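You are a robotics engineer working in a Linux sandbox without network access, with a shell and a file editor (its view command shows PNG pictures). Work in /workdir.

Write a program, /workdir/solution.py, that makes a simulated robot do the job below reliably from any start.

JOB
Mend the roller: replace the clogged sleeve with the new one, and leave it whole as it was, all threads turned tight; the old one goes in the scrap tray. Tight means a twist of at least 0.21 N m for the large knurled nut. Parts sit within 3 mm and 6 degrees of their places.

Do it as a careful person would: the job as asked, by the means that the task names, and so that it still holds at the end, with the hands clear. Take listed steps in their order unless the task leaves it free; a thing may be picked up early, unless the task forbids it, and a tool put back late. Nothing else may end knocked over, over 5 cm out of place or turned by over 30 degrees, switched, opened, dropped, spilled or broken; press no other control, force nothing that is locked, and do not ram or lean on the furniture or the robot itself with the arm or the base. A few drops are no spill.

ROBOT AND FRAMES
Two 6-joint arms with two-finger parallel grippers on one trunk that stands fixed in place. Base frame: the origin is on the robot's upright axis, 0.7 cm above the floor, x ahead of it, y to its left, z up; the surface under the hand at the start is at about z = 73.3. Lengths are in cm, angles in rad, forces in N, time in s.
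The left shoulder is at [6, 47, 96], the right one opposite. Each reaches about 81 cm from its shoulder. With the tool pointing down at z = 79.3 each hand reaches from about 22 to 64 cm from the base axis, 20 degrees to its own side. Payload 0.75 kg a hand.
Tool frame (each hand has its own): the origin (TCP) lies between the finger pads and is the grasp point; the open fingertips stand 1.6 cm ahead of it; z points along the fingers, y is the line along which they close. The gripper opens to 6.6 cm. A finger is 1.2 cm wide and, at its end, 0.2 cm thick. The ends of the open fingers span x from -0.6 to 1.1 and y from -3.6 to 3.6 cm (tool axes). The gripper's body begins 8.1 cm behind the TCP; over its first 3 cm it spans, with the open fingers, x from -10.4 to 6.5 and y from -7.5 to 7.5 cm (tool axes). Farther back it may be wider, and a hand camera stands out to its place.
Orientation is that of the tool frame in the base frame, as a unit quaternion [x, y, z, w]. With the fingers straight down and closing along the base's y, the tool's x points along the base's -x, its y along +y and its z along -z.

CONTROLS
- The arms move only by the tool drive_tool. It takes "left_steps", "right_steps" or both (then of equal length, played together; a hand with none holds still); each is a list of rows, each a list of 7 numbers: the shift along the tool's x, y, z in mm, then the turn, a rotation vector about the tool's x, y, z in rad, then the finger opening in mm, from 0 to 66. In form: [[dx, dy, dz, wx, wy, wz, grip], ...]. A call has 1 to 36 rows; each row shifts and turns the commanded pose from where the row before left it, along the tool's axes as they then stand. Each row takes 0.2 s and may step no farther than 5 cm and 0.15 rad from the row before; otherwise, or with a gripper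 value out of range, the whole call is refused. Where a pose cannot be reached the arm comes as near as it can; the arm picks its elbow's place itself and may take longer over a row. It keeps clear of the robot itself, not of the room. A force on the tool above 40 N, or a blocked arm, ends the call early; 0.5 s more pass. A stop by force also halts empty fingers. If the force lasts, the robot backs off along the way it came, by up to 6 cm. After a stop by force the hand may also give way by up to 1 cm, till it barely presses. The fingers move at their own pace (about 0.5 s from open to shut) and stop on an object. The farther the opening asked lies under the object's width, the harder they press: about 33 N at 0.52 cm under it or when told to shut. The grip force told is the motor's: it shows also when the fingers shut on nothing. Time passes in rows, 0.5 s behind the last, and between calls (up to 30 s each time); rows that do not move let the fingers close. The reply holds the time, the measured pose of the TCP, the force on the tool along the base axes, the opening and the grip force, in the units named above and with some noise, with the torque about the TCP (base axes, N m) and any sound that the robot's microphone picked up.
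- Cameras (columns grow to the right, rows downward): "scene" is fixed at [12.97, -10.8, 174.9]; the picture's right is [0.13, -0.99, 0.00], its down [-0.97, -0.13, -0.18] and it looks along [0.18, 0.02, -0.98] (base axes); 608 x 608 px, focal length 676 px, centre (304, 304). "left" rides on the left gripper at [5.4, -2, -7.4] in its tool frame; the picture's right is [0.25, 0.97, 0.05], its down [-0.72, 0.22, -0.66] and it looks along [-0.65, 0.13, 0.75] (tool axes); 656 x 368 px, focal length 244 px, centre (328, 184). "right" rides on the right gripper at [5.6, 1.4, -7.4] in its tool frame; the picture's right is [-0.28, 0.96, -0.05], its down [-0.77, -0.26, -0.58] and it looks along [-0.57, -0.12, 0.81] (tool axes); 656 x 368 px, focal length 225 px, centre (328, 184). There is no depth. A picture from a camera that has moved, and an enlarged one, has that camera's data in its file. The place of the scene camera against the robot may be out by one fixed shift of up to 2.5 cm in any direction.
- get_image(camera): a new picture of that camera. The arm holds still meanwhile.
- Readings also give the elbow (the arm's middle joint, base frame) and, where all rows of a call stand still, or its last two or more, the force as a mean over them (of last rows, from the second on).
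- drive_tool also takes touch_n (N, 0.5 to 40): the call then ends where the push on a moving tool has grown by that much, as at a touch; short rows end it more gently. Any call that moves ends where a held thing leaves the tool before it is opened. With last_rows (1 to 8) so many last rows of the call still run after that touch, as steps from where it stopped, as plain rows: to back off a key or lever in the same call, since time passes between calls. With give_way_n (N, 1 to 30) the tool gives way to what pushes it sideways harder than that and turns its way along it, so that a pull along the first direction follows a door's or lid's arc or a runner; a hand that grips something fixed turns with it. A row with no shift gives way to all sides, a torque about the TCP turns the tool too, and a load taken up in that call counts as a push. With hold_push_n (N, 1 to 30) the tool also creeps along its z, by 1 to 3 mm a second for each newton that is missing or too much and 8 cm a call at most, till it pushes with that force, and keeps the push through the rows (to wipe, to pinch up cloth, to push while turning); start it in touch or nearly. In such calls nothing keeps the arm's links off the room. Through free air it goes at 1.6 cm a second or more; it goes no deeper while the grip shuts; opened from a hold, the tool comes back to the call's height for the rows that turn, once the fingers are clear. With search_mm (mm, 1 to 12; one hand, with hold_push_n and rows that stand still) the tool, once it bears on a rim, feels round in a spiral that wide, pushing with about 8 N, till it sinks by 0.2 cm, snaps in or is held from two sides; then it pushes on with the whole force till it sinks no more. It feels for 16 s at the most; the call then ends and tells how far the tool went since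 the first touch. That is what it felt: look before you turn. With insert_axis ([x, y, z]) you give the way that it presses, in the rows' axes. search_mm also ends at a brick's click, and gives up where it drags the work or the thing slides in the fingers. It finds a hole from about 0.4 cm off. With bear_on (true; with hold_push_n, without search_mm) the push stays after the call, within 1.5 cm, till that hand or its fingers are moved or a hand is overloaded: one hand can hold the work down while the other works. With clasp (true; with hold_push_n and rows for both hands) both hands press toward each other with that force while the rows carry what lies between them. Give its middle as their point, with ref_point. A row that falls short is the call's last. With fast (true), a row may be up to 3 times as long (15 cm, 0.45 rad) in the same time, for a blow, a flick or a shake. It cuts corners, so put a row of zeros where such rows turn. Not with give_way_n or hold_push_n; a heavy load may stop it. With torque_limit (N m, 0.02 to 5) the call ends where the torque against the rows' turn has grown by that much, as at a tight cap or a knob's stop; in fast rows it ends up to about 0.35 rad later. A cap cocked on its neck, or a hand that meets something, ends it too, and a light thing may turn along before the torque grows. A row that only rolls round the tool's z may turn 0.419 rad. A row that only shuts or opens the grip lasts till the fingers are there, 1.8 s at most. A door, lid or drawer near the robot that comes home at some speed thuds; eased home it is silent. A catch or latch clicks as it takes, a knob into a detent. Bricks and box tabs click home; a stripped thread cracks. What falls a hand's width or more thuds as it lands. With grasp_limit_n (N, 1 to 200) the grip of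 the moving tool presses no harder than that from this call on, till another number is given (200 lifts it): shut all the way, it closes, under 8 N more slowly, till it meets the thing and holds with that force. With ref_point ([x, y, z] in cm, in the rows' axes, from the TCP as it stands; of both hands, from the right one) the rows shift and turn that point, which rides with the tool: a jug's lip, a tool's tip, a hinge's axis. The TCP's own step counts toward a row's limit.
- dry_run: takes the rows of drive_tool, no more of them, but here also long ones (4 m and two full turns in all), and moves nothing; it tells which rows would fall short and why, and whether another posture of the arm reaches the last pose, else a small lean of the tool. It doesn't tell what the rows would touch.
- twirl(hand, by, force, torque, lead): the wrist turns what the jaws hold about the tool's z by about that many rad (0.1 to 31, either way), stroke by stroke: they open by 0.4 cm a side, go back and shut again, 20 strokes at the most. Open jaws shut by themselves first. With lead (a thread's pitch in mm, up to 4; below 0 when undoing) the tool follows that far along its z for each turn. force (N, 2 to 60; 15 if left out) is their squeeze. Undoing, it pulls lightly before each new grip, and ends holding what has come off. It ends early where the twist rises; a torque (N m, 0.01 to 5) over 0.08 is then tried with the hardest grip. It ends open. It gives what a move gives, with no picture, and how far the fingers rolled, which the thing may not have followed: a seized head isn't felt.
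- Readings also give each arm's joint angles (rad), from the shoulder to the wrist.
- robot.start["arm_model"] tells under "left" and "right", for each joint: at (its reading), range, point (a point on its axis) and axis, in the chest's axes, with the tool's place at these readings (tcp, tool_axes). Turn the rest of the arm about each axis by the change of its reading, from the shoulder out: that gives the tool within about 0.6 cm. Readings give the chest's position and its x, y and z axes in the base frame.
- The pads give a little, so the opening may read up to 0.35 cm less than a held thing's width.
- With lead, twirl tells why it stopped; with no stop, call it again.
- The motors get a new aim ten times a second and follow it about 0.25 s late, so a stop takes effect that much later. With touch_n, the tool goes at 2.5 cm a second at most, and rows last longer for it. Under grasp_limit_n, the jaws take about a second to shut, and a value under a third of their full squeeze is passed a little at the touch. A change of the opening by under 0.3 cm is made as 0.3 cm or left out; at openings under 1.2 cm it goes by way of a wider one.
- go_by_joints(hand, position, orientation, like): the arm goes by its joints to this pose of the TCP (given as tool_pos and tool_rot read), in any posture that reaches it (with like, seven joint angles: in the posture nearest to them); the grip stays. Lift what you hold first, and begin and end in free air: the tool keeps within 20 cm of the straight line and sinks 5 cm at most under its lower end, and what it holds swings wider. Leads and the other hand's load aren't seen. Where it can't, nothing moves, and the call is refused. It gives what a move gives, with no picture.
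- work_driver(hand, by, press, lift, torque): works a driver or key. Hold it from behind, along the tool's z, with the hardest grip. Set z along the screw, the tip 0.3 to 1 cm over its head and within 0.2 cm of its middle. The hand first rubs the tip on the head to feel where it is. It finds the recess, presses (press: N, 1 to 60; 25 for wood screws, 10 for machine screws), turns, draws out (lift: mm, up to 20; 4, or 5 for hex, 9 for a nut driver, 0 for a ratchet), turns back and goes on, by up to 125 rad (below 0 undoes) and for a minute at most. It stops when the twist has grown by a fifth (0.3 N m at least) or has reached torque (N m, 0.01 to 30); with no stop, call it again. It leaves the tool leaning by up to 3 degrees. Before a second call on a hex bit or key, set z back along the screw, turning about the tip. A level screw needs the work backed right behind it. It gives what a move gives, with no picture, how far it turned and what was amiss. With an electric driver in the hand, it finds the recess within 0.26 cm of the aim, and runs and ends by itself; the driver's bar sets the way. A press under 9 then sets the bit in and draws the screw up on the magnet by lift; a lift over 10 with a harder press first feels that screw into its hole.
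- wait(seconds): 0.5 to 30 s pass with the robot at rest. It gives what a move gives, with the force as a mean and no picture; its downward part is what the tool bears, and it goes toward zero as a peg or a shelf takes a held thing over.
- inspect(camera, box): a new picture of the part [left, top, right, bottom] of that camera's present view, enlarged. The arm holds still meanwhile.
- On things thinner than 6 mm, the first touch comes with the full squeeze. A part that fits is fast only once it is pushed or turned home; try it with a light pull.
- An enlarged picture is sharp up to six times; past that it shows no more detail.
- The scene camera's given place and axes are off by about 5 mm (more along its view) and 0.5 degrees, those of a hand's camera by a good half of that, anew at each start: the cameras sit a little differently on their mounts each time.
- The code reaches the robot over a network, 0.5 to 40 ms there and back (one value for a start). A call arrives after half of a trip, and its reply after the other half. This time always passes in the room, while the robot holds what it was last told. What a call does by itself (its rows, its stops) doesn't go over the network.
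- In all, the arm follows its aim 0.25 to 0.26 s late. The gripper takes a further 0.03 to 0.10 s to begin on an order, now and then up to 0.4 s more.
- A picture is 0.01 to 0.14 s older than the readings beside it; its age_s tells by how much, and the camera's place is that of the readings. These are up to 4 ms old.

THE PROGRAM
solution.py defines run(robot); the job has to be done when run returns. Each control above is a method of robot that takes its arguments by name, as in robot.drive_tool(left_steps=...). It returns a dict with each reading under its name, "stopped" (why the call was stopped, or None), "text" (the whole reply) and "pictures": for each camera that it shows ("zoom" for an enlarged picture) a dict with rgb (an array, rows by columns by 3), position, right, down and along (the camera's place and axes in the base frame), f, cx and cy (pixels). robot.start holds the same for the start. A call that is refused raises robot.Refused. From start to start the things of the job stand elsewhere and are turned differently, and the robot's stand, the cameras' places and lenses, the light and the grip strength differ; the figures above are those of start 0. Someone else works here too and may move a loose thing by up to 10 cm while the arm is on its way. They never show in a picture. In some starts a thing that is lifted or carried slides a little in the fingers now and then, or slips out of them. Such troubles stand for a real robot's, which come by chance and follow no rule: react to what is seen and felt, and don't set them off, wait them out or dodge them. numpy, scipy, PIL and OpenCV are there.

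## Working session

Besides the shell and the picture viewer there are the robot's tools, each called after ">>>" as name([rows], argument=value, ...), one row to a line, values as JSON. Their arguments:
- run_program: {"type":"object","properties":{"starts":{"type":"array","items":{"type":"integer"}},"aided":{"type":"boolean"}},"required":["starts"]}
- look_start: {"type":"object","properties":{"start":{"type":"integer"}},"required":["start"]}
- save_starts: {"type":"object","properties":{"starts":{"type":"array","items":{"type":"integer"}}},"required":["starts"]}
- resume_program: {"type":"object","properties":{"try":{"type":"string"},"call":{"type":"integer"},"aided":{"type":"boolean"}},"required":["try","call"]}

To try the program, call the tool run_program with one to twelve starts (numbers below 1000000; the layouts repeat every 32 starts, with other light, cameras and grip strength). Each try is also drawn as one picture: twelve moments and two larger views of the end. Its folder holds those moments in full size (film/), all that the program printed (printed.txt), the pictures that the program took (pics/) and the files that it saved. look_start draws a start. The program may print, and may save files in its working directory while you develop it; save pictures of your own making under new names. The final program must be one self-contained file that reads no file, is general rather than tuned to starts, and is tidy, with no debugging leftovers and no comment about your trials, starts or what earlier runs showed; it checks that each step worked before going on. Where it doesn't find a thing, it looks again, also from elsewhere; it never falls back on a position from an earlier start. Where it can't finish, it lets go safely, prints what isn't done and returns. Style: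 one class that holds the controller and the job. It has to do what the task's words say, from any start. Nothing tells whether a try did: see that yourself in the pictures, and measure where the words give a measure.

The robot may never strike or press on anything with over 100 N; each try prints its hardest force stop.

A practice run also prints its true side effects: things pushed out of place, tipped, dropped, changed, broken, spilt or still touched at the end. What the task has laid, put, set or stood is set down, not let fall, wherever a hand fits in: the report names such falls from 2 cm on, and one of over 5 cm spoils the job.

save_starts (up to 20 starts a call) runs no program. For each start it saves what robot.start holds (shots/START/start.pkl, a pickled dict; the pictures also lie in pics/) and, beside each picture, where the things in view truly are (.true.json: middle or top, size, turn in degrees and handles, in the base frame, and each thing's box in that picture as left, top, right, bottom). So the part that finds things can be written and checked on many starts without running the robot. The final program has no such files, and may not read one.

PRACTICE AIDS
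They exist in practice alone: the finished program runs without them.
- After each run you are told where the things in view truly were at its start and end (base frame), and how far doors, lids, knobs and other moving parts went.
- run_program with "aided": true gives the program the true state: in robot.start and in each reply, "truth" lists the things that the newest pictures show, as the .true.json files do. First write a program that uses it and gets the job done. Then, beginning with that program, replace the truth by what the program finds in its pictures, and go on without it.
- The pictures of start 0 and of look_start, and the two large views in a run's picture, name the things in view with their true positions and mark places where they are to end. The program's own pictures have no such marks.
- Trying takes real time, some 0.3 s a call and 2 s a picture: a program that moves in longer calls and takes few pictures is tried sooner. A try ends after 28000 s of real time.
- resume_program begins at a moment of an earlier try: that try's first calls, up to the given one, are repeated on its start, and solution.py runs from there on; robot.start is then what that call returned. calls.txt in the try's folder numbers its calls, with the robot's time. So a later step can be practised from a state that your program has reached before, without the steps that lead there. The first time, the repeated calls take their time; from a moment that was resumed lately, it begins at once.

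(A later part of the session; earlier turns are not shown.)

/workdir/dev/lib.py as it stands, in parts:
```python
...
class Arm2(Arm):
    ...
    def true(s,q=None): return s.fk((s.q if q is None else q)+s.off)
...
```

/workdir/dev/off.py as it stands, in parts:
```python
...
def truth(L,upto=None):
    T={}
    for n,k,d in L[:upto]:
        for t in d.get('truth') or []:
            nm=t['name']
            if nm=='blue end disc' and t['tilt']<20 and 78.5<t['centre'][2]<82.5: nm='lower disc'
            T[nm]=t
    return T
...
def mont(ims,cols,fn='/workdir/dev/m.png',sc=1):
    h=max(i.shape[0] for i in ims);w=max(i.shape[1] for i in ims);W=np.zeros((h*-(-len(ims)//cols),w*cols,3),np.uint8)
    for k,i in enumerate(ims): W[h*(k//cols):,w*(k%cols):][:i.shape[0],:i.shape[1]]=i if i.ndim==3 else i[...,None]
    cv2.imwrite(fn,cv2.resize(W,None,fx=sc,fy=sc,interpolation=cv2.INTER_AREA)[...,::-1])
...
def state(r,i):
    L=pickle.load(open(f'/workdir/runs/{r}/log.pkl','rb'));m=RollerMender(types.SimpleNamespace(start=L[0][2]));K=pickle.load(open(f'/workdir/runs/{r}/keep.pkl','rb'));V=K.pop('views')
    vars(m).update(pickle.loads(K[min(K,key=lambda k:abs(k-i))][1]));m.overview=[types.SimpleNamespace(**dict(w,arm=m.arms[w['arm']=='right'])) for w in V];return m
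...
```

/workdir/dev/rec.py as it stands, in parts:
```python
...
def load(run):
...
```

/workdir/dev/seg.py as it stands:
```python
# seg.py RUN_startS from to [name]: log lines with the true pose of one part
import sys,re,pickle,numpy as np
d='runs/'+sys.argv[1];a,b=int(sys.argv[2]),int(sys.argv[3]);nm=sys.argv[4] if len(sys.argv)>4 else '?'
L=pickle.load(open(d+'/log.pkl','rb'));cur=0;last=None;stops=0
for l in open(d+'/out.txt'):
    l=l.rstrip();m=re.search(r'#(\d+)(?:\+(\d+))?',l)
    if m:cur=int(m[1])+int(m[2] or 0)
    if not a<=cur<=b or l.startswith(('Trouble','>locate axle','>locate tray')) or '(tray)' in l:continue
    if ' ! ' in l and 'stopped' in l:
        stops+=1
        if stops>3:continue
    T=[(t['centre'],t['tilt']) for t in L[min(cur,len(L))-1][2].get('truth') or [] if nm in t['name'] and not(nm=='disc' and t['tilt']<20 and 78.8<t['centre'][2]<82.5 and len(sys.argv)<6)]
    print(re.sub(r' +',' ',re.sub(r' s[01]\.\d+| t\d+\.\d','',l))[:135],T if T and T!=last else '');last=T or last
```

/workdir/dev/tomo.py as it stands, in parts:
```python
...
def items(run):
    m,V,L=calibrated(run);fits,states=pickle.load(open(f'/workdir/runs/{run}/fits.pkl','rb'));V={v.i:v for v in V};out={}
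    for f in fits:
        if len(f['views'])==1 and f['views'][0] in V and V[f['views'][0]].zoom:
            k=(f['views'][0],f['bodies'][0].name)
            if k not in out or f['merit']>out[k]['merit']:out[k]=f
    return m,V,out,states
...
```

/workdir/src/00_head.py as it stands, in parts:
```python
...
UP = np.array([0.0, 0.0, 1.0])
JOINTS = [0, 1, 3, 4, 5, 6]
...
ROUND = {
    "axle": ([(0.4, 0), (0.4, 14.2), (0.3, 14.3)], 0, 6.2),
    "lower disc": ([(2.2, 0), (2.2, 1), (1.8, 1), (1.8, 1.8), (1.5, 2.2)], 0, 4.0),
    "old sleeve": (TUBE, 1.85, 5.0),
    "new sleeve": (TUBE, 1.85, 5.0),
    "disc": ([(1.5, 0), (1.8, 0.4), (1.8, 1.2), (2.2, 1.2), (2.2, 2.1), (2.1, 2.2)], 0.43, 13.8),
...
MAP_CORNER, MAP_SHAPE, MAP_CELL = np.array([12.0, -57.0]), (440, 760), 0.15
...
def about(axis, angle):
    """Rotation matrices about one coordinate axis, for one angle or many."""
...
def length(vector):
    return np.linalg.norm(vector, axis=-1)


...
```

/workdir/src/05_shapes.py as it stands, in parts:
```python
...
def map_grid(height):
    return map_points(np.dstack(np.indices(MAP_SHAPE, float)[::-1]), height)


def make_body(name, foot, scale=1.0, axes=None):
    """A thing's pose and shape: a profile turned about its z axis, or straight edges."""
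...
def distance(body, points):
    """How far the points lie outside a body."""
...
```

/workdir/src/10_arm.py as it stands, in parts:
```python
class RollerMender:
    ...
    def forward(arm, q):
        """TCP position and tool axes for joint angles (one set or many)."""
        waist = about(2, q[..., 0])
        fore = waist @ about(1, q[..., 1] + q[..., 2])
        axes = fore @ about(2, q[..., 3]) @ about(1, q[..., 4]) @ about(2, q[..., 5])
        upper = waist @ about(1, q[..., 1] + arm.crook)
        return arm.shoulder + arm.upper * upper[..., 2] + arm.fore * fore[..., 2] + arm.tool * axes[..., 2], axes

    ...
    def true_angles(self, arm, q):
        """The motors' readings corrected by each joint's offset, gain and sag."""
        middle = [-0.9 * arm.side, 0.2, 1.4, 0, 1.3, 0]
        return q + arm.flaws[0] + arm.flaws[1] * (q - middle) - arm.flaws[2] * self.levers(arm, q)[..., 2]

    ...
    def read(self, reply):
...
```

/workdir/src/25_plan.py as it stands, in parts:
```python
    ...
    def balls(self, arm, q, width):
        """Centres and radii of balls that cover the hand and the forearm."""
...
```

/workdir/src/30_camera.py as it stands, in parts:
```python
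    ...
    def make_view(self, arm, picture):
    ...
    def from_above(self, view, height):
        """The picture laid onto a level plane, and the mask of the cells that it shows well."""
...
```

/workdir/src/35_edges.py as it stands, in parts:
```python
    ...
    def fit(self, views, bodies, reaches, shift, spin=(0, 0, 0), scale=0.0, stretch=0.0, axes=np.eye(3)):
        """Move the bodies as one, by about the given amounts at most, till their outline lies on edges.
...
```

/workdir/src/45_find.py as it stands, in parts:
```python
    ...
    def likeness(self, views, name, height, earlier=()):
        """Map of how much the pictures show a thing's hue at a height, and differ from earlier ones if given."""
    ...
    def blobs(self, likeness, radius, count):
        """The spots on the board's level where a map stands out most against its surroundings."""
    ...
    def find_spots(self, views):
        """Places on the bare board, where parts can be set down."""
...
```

```bash
cd /workdir && export OMP_NUM_THREADS=1 && grep "(tray)" runs/031_start46/out.txt | head -3; python3 - <<'E'
import pickle
L=pickle.load(open('runs/031_start46/log.pkl','rb'))
for i in range(208,218):
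    n,k,d=L[i];print(i,n,k.get('left_steps',[None])[:2],d.get('left_tool_pos'),d.get('left_wrist_force'),d.get('left_joint angles'))
E
python3 dev/seg.py 031_start46 385 735 disc | grep -v -E "settle|accept.*axle" | cut -c1-170; cat > dev/c4.py <<'E'
exec(open('dev/off.py').read())
ims=[]
for r in sys.argv[1:]:
    m=state(r,60);V=m.overview;m.find_spots(V)
    pictures, shown = map(np.array, zip(*(m.from_above(view, m.board) for view in V)))
    pictures[shown == 0] = 255
    im = np.take_along_axis(np.sort(pictures, 0), shown.sum(0, int)[None, ..., None] // 2, 0)[0].copy()
    for b in m.things.values():im[np.abs(distance(b,map_grid(m.board+.3)))<.08]=(255,0,255)
    for s in m.spots:cv2.circle(im,tuple(((s[:2]-MAP_CORNER)/MAP_CELL).astype(int)[::-1].tolist()),3,(0,0,255),-1)
    ims.append(im[:330,100:660]);print(r,len(m.spots))
mont(ims,3,sc=.8)
E
python3 dev/c4.py 031_start46 031_start52 031_start43 031_start45 031_start48 031_start50
```

```text
 accept 0.36 (tray) 0.15 =True #53+0 [ 28.81 -10.57  74.41] s0.971
 accept 0.50 (tray) 0.25 =True #254+0 d[-0.4  0.3  1.5] s0.971
 accept 0.48 (tray) 0.25 =True #466+0 d[-0.   0.1  0.1] s0.971
208 drive_tool [[0.0, -0.9, 8.4, 0.02, -0.027, -0.002, 48.09580194410729], [0.0, -0.0, 0.0, -0.0, 0.0, -0.0, 48.09580194410729]] [44.8, 7.2, 95.21] [-13.9, 12.5, -3.3] [0.812, 0.808, 0.0, 0.67, -0.038, 1.669, -2.599]
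209 drive_tool [[0.4, 0.8, -1.2, -0.003, -0.002, -0.0, 48.09580194410729], [-0.0, 0.0, 0.0, 0.0, 0.0, -0.0, 48.09580194410729]] [44.9, 7.08, 95.37] [-13.9, 13.8, -4.0] [0.812, 0.82, 0.0, 0.641, -0.038, 1.686, -2.599]
210 drive_tool [[0.0, 0.0, 0.0, 0.0, 0.0, 0.0, 0.0]] [45.01, 7.05, 95.34] [10.3, -10.6, 9.2] [0.81, 0.827, 0.0, 0.63, -0.037, 1.689, -2.599]
211 drive_tool [[0.0, 0.0, 0.0, 0.0, 0.0, 0.0, 0.0]] [45.02, 7.05, 95.34] [2.4, -3.1, 4.9] [0.81, 0.827, 0.0, 0.63, -0.037, 1.688, -2.599]
212 drive_tool [[0.0, 0.0, 0.0, -0.0, -0.0, -0.144, 0.0], [0.0, 0.0, 0.0, -0.0, -0.0, -0.145, 0.0]] [44.93, 7.0, 95.39] [-11.8, 11.6, -5.1] [0.812, 0.829, 0.0, 0.625, -0.035, 1.695, 2.592]
213 drive_tool [[0.0, 0.0, 0.0, 0.0, 0.0, 0.0, 0.0]] [44.93, 7.0, 95.39] [-10.2, 10.6, -3.5] [0.812, 0.831, 0.0, 0.623, -0.035, 1.695, 2.595]
214 drive_tool [[0.8, 0.0, -2.8, -0.002, -0.0, 0.005, 0.0], [-0.0, 0.0, 0.0, -0.0, -0.0, 0.0, 0.0]] [44.94, 6.99, 95.4] [-15.3, 16.1, -8.0] [0.812, 0.843, 0.0, 0.597, -0.035, 1.716, 2.595]
215 drive_tool [[-1.4, 0.2, -14.5, 0.017, 0.027, -0.0, 0.0], [0.0, -0.0, 0.0, -0.0, -0.0, -0.0, 0.0]] [44.93, 6.99, 95.39] [18.9, -19.1, 0.4] [0.812, 0.838, 0.0, 0.609, -0.035, 1.707, 2.595]
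216 drive_tool [[1.4, -1.5, -15.3, 0.012, 0.021, -0.002, 0.0], [0.0, 0.0, 0.0, 0.0, -0.0, 0.0, 0.0]] [44.79, 6.95, 95.5] [-10.6, 10.7, -9.6] [0.815, 0.846, 0.0, 0.588, -0.038, 1.726, 2.595]
217 drive_tool [[0.5, -0.9, -16.8, 0.016, 0.031, -0.001, 0.0], [0.0, -0.0, -0.0, 0.0, 0.0, -0.0, 0.0]] [44.77, 6.97, 95.54] [11.4, -11.5, -8.5] [0.813, 0.846, 0.0, 0.588, -0.035, 1.728, 2.595]
 press left [45.42 7.27 93.59] 5 =-0.10 #383+4 e[-0.8 0.6 -1. ] F[-0. 1. 2.] w4.00 [([44.7, 7.1, 90.3], 180)]
 shut_fingers left bush = #387+2 w2.15 33N 
 press left [45.42 7.27 94.79] 15 =-0.07 #389+5 e[-0.9 0.5 0.7] F[-8. 8. -4.] w2.08 
 press left [45.42 7.27 99.61] 12.50 =0.09 #394+9 e[-0.6 1. -0.9] F[-6. 6. -3.] w2.08 
 accept 0.48 (bush) 0.15 =True #405+0 d[-0.7 0.6 0.5] 
 check_hold left = #403+2 d[ 0.7 0.4 -0.3] tilt[0.1 0.4 0. ] 
 choose_spot left =[43.2 -2.4 74.58] #405+0 
park RAISED the bush cannot be brought to its place as it is held 
>free_hand #405 
 press left [ 45.36 7.38 101.52] 12.50 1.00 =-0.34 #405+5 e[-0.9 0.7 3.4] F[-14. 14. -8.] w2.08 
 choose_spot left =[43.2 -2.4 74.58] #410+0 
 choose_spot left =[39.3 -8.25 74.58] #410+0 
 press left [38.9 -8.18 73.51] 7.50 =3.30 #415+13 e[ 0.4 -0.7 33. ] F[ 3. -8. 12.] w2.08 
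>locate bush #466 
 >is_on_axle bush #466 
 >recognise bush [39.32 -8.33 74.58] #466 
 accept 0.33 (bush) 0.23 =True #486+0 d[ 3.7 -0.7 2.3] 
>park disc #486 
 choose_grip disc (([45.26 7.49 89.45] 8.37)) =(0.24 left ([0.73 0. 3.09])) #486+0 
 press left [45.33 7.39 92.55] 5 =-0.11 #496+2 e[-0.3 0.5 -1.1] F[ 1. -3. 3.] w6.28 
 shut_fingers left disc = #498+2 w4.56 33N [([44.8, 7.2, 90.4], 180)]
 press left [45.33 7.39 93.75] 15 =-0.19 #500+5 e[-1.1 0.8 1.9] F[ 4. -5. -4.] w4.56 [([44.7, 7.2, 91.8], 180)]
 press left [ 45.33 7.39 100.92] 12.50 =0.03 #505+8 e[-1.6 1.7 -0.3] F[-11. 13. -5.] w4.56 [([44.7, 7.3, 98.8], 180)]
 accept 0.34 (disc) 0.15 =True #515+0 d[-0.1 0.2 0.3] 
 check_hold left = #513+2 d[-0.2 0.4 -0.1] tilt[ 0.1 -0.4 0. ] 
 choose_spot left =[39.3 -6.3 74.58] #515+0 
 accept 0.41 (disc) 0.15 =True #522+0 d[-0.5 0.6 -0.4] [([38.5, -6.4, 80.6], 180)]
 check_hold left = #520+2 d[0.3 0.1 0.1] tilt[0. 0.3 0.1] 
 press left [39.28 -6.37 75.74] 7.50 =3.51 #526+10 e[ 0.4 -1.1 35.1] F[-8. 11. 10.] w4.50 [([38.4, -6.5, 77.3], 162)]
park RAISED there is no level place under the disc 
>free_hand #536 
 press left [39.31 -6.48 81.25] 12.50 1.00 =-0.85 #536+5 e[ 1.7 -2.5 8.5] F[ 6. -11. -4.] w4.50 [([38.7, -6.8, 80.2], 164)]
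 choose_spot left =[43.2 -4.35 74.58] #541+0 
 choose_spot left =[43.2 -4.35 74.58] #541+0 
 press left [43.2 -4.43 74.34] 7.50 =5.30 #547+8 e[ 0.5 -0.5 53. ] F[ 10. -16. 2.] w4.49 [([42.4, -4.6, 77.7], 164)]
>locate disc #592 
 >is_on_axle disc #592 
 accept 0.09 (disc) 0.17 =False #612+0 d[ 22.9 119.4 119.8] 
 >recognise disc [43.28 -4.44 74.58] #612 
 accept 0.38 (disc) 0.23 =True #630+0 d[-5.5 4.8 -1.6] 
>park disc #630 
 choose_grip disc (([42.72 -3.96 76.44] 4.00) ([45.15 -2.4 74.58] 4.50)) =(15.72 right ([-1.03 -0. 2.54])) #630+0 
 choose_grip disc (([42.72 -3.96 76.44] 4.00)) =(0.77 right ([-1.52 -0. 1.64])) #630+0 
 accept 0.41 (disc) 0.18 =True #636+0 d[ 0.5 -0.3 2.2] 
 accept 0.38 (disc) 0.18 =True #642+0 d[ 0.1 0.3 -0. ] 
 press right [41.88 -5.13 78.35] 5 =-0.04 #643+2 e[-0.3 -0.4 -0.4] F[ -8. -12. 4.] w6.30 
 shut_fingers right disc = #645+2 w4.43 33N [([41.8, -5.4, 76.5], 113)]
 accept 0.42 (disc) 0.15 =True #650+0 d[ 0.2 -0.1 0.3] [([41.7, -5.4, 80.4], 113)]
 check_hold right = #648+2 d[ 0.1 -0.1 0. ] tilt[-0.1 0.3 0. ] 
 choose_spot right =[45.15 -2.4 74.58] #650+0 
 choose_spot right =[43.2 -4.35 74.58] #650+0 
 press right [42.52 -4.54 74.84] 7.50 =3.64 #654+10 e[ 0.7 -3. 36.4] F[-10. -11. 17.] w4.43 [([42.5, -5.0, 76.7], 91)]
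 >recognise disc [43.2 -4.71 74.58] #668 [([42.4, -5.3, 76.8], 90)]
 accept 0.33 (disc) 0.23 =True #688+0 d[10.8 1.6 23.5] 
 choose_grip disc (([44.28 -4.55 77.25] 4.00) ([45.15 -2.4 74.58] 4.50)) =(4.79 left ([1.8 0. 2.47])) #688+0 
 accept 0.32 (disc) 0.18 =True #694+0 d[ 0.5 -0.6 -1. ] 
 accept 0.30 (disc) 0.18 =True #698+0 d[-0.1 -0. -0.2] 
 press left [41.44 -5.46 77.76] 5 =0.08 #702+2 e[0.4 0.2 0.8] F[ 0. -1. 3.] w6.29 
 shut_fingers left disc = #704+2 w4.54 33N [([42.4, -5.2, 76.8], 90)]
 accept 0.33 (disc) 0.15 =True #709+0 d[0.4 0.5 0.8] [([42.4, -5.4, 80.9], 90)]
 check_hold left = #707+2 d[ 0.5 0.3 -0.4] tilt[-0. 0.1 0. ] 
 choose_spot left =[45.15 -2.4 74.58] #709+0 
 accept 0.40 (disc) 0.15 =True #714+0 d[ 0.2 -0.4 -0.1] [([44.6, -2.9, 80.9], 180)]
 check_hold left = #712+2 d[-0.2 0. 0.4] tilt[ 0. -0.2 0. ] 
 press left [44.41 -2.43 75.62] 7.50 =2.59 #719+6 e[ 2.9 2. 25.9] F[ 0. 2. 16.] w4.47 [([44.2, -2.4, 76.5], 127)]
 accept 0.07 (disc) 0.18 =False #731+0 d[ 3.3 -3.6 6.2] [([42.5, -2.9, 76.1], 161)]
park RAISED the disc is not where it was 
>free_hand #731 
031_start46 7
031_start52 43
031_start43 51
031_start45 83
031_start48 13
031_start50 16
```

View /workdir/dev/m.png

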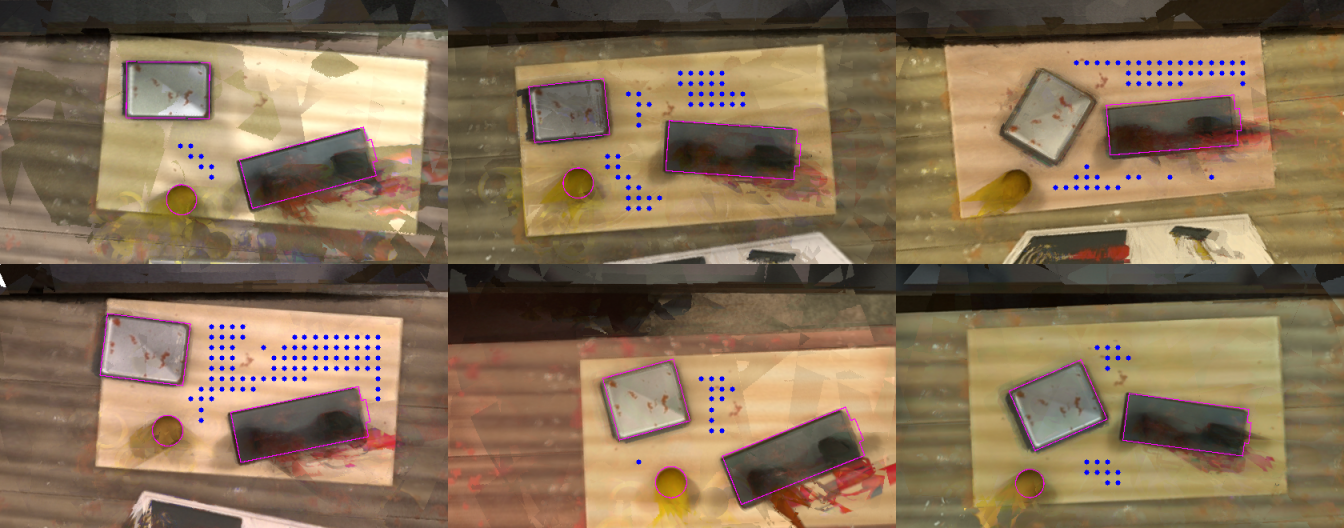

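```bash
cd /workdir && export OMP_NUM_THREADS=1 && cat > dev/c5.py <<'E'
exec(open('dev/off.py').read())
import json
for i in range(32):
    T={}
    for f in glob.glob(f'shots/{i}/pics/*.true.json'):
        J=json.load(open(f));J=J if isinstance(J,list) else next(v for v in J.values() if isinstance(v,list))
        T.update({t['name']:t for t in J})
    b=T['roller job board'];R=about(2,np.radians(b['yaw']));rel=lambda n:((np.array(T[n]['centre'])-b['centre'])@R)[:2].round(1) if n in T else None
    print(i,b['centre'][:2],b['size'],b['yaw'],'axle',rel('clogged sleeve'),'frame',rel('paint roller frame'),T['paint roller frame']['yaw']-b['yaw'],'tray',rel('scrap tray'),'new',rel('new sleeve'))
E
python3 dev/c5.py;  python3 dev/seg.py 031_start52 330 520 clogged | grep -v -E "settle" | cut -c1-170
```

```text
0 [34.2, -5.0] [54.4, 33.1, 0.9] -93.0 axle [-2.8  2.9] frame [-10.2   2. ] 7.0 tray [17.2 -6.9] new [17.1  6.2]
1 [42.2, 2.4] [53.8, 33.8, 0.9] -50.0 axle [-0.7  6.2] frame [-8.3  5. ] 9.0 tray [18.1 -8.1] new [-10.9  15.3]
2 [32.9, -1.6] [58.5, 33.8, 0.9] -90.0 axle [-3.4  6.8] frame [-10.8   5.3] 11.0 tray [19.1 -6.5] new [ 6.5 12.1]
3 [35.6, 1.8] [54.4, 34.0, 0.9] -92.0 axle [-2.2  4.9] frame [-10.1   3.9] 7.0 tray [16.5  1.3] new [ 4.7 13.9]
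4 [35.6, -9.1] [57.3, 34.3, 0.9] -93.0 axle [0.4 4.9] frame [-7.   4.2] 5.0 tray [19.3 -6.4] new [11.6 13. ]
5 [36.5, 10.8] [54.1, 30.8, 0.9] -87.0 axle [-1.9  4.1] frame [-9.8  4.9] -6.0 tray None new [16.4  9.2]
6 [33.8, 1.5] [58.2, 31.2, 0.9] -93.0 axle [-2.5  2.5] frame [-10.4   2.5] 0.0 tray [18.6 -5.6] new [13.5  8.7]
7 [37.7, -7.1] [59.4, 33.8, 0.8] -89.0 axle [-4.7  4.2] frame [-12.4   5. ] -6.0 tray [ 21.3 -10.1] new [25.1 11.8]
8 [32.1, -2.0] [56.5, 34.6, 0.9] -93.0 axle [-3.6  4.9] frame [-11.4   4.2] 5.0 tray [12.8 -1.4] new [20.6 12.4]
9 [35.7, -9.2] [56.1, 31.6, 0.9] -91.0 axle [-0.2  5.4] frame [-7.6  4.8] 5.0 tray [20.1 -7.6] new [11.  14.8]
10 [41.0, 6.3] [59.4, 31.3, 0.9] -88.0 axle [-4.5  5.9] frame [-12.6   4.3] 11.0 tray [18.5 -8.1] new [16.3 12.7]
11 [32.4, -2.7] [59.4, 33.8, 0.9] -86.0 axle [-3.5  3.6] frame [-11.6   3.6] 0.0 tray [11.2 -0.9] new [18.5 11.3]
12 [40.9, -8.3] [58.6, 34.1, 0.8] -96.0 axle [-1.  4.] frame [-8.3  2.5] 12.0 tray [19.7 -8.3] new [23. 10.]
13 [36.0, 4.6] [56.0, 31.8, 0.9] -94.0 axle [-1.5  7.6] frame [-9.6  5.4] 15.0 tray [20.  -6.7] new [14.9  8.2]
14 [36.5, 7.0] [60.6, 33.2, 0.9] -95.0 axle [-0.9  8.5] frame [-8.7  5.8] 19.0 tray [18.5 -6.9] new [14.4 13.4]
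15 [36.4, 0.5] [54.3, 31.3, 0.9] -86.0 axle [1.  2.6] frame [-7.1  1.9] 5.0 tray [16.7 -7.5] new [22.5  7.2]
 accept 0.46 (bush) 0.15 =True #332+0 d[-0.1 0.3 -0.3] [([39.2, 2.2, 85.9], 0)]
 check_hold left = #330+2 d[ 0. 0. -0.1] tilt[-0.1 0. 0. ] 
 press left [27.52 3.55 75.14] 7.50 =2.24 #333+8 e[-0. 0.5 22.4] F[-2. 5. 17.] w2.21 
 accept 0.43 (bush) 0.18 =True #347+0 d[-0.3 0.1 -1. ] 
>park disc #347 
 choose_grip disc (([39.38 2.6 90.13] 8.37)) =(0.24 left ([0.73 0. 3.09])) #347+0 
 accept 0.35 (axle lower disc stand) 0.13 =True #353+0 d[-0.1 -0.2 -0.2] 
 accept 0.34 (axle lower disc stand) 0.13 =True #356+0 d[0.3 0.2 0.7] 
 press left [39.46 2.53 93.34] 5 =-0.32 #359+3 e[-0.8 1.1 -3.2] F[-1. 2. 2.] w6.30 
 press left [39.46 2.53 93.34] 5 =0.06 #364+1 e[ 0.6 -0.1 0.6] F[0. 1. 3.] w6.30 
 shut_fingers left disc = #365+2 w4.46 33N 
 press left [39.46 2.53 94.54] 15 =0.09 #367+5 e[ 0.1 -0.4 -0.9] F[ 10. -15. 0.] w4.46 
 press left [ 39.46 2.53 101.71] 12.50 =-0.34 #372+8 e[0.1 0.1 3.4] F[-8. 11. -7.] w4.46 
 accept 0.47 (disc) 0.15 =True #382+0 d[ 0.4 -0.5 -0.6] 
 check_hold left = #380+2 d[-0.7 0.2 0.2] tilt[-0.1 -0.3 0.1] 
 choose_spot left =[35.4 -6.3 75.21] #382+0 
 accept 0.44 (disc) 0.15 =True #388+0 d[-0.3 0.1 -0.1] 
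 check_hold left = #386+2 d[ 0.2 0. -0.2] tilt[-0. 0.3 0.1] 
 press left [35.46 -6.31 76.39] 7.50 =2.13 #389+8 e[-0.3 0.5 21.3] F[-9. 19. 14.] w4.46 
 accept 0.45 (disc) 0.18 =True #403+0 d[ 0. 0.3 -0.1] 
>scrap #403 
 choose_grip old sleeve (([39.4 2.61 80.75] 17.79) ([ 32.67 -19.35 76. ] 4.50)) =(0.93 right ([4.09 0. 7.45])) #403+0 
 choose_grip old sleeve (([39.4 2.61 80.75] 17.79) ([ 32.67 -19.35 76. ] 4.50)) =(0.93 right ([4.09 0. 7.45])) #403+0 
 ! 405 537.9 heard: thud 
 accept 0.05 (axle lower disc stand) 0.13 =False #415+0 d[ 4.5 -8.1 6.2] [([41.0, 1.7, 85.9], 0)]
scrap RAISED the old sleeve is not where it was 
>free_hand #415 
 accept 0.04 (axle lower disc stand) 0.12 =False #438+0 d[-18.6 0.3 -0.9] 
 >search axle #438 
 accept 0.08 (axle lower disc stand) 0.10 =False #510+0 d[-41.1 -87. -30.6] 
locate RAISED the axle is nowhere in sight Traceback (most recent call last):
  File "/workdir/dev/c5.py", line 8, in <module>
    b=T['roller job board'];R=about(2,np.radians(b['yaw']));rel=lambda n:((np.array(T[n]['centre'])-b['centre'])@R)[:2].round(1) if n in T else None
      ~^^^^^^^^^^^^^^^^^^^^
KeyError: 'roller job board'
```

```bash
cd /workdir && export OMP_NUM_THREADS=1 && cat > dev/c6.py <<'E'
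exec(open('dev/off.py').read())
r='031_start52';L=pickle.load(open(f'runs/{r}/log.pkl','rb'));m=state(r,402);a=m.arms[0]
Q=[]
for i in range(399,410):
    n,k,d=L[i];print(i,d.get('t'),n,k.get('hand'),np.round(k.get('like',[]),2),d.get('left_tool_pos'),d.get('left_wrist_force'),d.get('left_joint angles'))
    if 'left_joint angles' in d:Q.append(np.array(d['left_joint angles'])[JOINTS]*a.sign)
for q0,q1 in zip(Q,Q[1:]):
    if length(q0-q1)<.05:continue
    q=m.true_angles(a,np.linspace(q0,q1,12));c,R=m.balls(a,q,6.6)
    print({n:(distance(b,c)-R).min().round(1) for n,b in m.things.items() if n in('axle','old sleeve','stand','disc')},m.forward(a,q)[0][[0,5,11]].ravel())
E
python3 dev/c6.py; grep -n "thud" runs/02[678]*/out.txt runs/031*/out.txt; ls runs/031_start52/film
```

```text
399 531.5 drive_tool None [] [34.34, -7.3, 82.15] [6.1, -12.8, -5.5] [1.173, 1.072, 0.0, 0.628, -0.265, 1.342, 1.107]
400 532.5 drive_tool None [] [34.33, -7.31, 82.14] [4.3, -9.2, -4.8] [1.173, 1.072, 0.0, 0.628, -0.265, 1.342, 1.107]
401 533.5 wait None [] [34.33, -7.31, 82.14] [3.4, -8.5, -4.4] [1.173, 1.072, 0.0, 0.628, -0.265, 1.342, 1.107]
402 None inspect None [] None None None
403 535.5 go_by_joints left [ 1.21  0.8   0.    0.8  -0.25  1.42  1.02] [31.03, -5.49, 90.34] [8.5, -20.7, -0.1] [1.211, 0.838, 0.0, 0.801, -0.253, 1.417, 1.026]
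404 536.7 go_by_joints left [ 0.8   0.4   0.    1.08 -0.2   1.56  0.65] [41.01, 11.57, 102.91] [6.2, -21.6, 3.5] [0.862, 0.438, 0.0, 1.072, -0.176, 1.55, 0.651]
405 537.9 go_by_joints left [ 0.38 -0.    0.    1.36 -0.15  1.69  0.28] [41.96, 35.64, 111.75] [10.1, -5.4, 5.2] [0.386, 0.021, 0.0, 1.361, -0.152, 1.681, 0.281]
406 539.0 go_by_joints left [-0.03 -0.4   0.    1.64 -0.1   1.82 -0.09] [30.09, 49.65, 115.64] [7.1, -1.4, 5.6] [-0.024, -0.384, 0.0, 1.635, -0.108, 1.819, -0.086]
407 539.8 go_by_joints left [-0.12 -0.36  0.    1.64 -0.08  1.82 -0.22] [30.33, 51.59, 114.66] [1.0, -1.6, 1.5] [-0.119, -0.353, 0.0, 1.642, -0.087, 1.82, -0.209]
408 540.8 drive_tool None [] [30.34, 51.58, 114.62] [-0.6, -2.0, 1.6] [-0.119, -0.351, 0.0, 1.642, -0.087, 1.82, -0.211]
409 542.1 go_by_joints right [ 0.26 -0.43  0.    1.88  0.01  1.63 -0.14] [30.34, 51.58, 114.62] [-0.4, -0.8, 0.7] [-0.119, -0.351, 0.0, 1.642, -0.087, 1.82, -0.211]
{'axle': np.float64(3.0), 'old sleeve': np.float64(0.7), 'disc': np.float64(3.1), 'stand': np.float64(4.8)} [34.8  -6.36 82.08 33.31 -5.79 85.95 31.37 -4.65 90.39]
{'axle': np.float64(1.0), 'old sleeve': np.float64(2.0), 'disc': np.float64(11.0), 'stand': np.float64(6.7)} [ 31.37  -4.65  90.39  36.92   2.46  96.54  40.76  12.27 103.02]
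{'axle': np.float64(6.6), 'old sleeve': np.float64(10.2), 'disc': np.float64(25.7), 'stand': np.float64(13.1)} [ 40.76  12.27 103.02  43.03  23.33 107.66  41.25  35.75 111.89]
{'axle': np.float64(28.5), 'old sleeve': np.float64(30.1), 'disc': np.float64(45.5), 'stand': np.float64(22.7)} [ 41.25  35.75 111.89  36.71  43.04 114.25  29.49  49.   115.69]
{'axle': np.float64(42.0), 'old sleeve': np.float64(42.9), 'disc': np.float64(57.1), 'stand': np.float64(32.8)} [ 29.49  49.   115.69  29.63  49.85 115.26  29.75  50.9  114.74]
runs/031_start52/out.txt:144:      ! 405 537.9 heard: thud
00_0s.png
01_35s.png
02_122s.png
03_171s.png
04_279s.png
05_391s.png
06_594s.png
07_814s.png
08_1001s.png
09_1170s.png
10_1438s.png
11_1610s.png
```

```bash
cd /workdir && export OMP_NUM_THREADS=1 && cat >> dev/off.py <<'E'
def pics_from(r,m,i,n):
    d='/workdir/runs/'+r;L=pickle.load(open(d+'/log.pkl','rb'));F=sorted([f for f in glob.glob(d+'/pics/*.png') if not f.split('/')[-1].startswith('000')],key=lambda f:int(f.split('/')[-1].split('_')[0]))
    I=[i for i,(n,k,x) in enumerate(L) if i for p in (x.get('pictures') or {})];file=dict(zip(I[::-1],F[::-1]));V=[]
    for j in range(i,len(L)):
        nm,k,x=L[j]
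        if 'left_tool_pos' in x:m.read(x)
        if nm in('get_image','inspect'):
            V.append(m.make_view(m.arms[k['camera']=='right'],dict(next(iter(x['pictures'].values())),rgb=cv2.imread(file[j])[...,::-1])))
            if len(V)==n:break
    return V,truth(L,j+1)
E
cat > dev/c7.py <<'E'
exec(open('dev/off.py').read())
r='031_start52';m=state(r,418);V,T=pics_from(r,m,438,16);print(m.stack,m.things['axle'].foot,T['clogged sleeve']['centre'])
A=m.likeness(V,'disc',m.board+5.5);B=m.likeness(V,'old sleeve',m.board+9)
print(np.array(list(m.blobs(A+B,2.4,5))))
s=m.things['axle'].size[2]
for spot in m.blobs(A+B,2.4,5):
    g=[make_body(name, spot + ROUND[name][2] * s * UP, s) for name in ["axle", "lower disc", *m.stack]]
    print(m.fit(V,g,(1.5,1.5,.8,.5),shift=(.6,.6,.1)),g[0].foot)
mont([(A*255).astype(np.uint8),(B*255).astype(np.uint8),V[3].rgb,V[11].rgb],2,sc=.7)
E
python3 dev/c7.py
```

```text
[] [39.4   2.61 82.03] [41.0, 1.7, 85.9]
[[34.35 -5.55 75.21]
 [41.55 13.2  75.21]
 [41.1  22.8  75.21]
 [41.7  16.5  75.21]
 [19.65 33.6  75.21]]
0.009414273699130563 [34.48 -5.39 81.87]
0.0019161146 [42.   13.08 81.82]
0.011131168141982334 [41.99 22.17 81.87]
0.004843112 [41.79 17.5  81.84]
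0.011822377197299233 [19.94 32.8  81.96]
```

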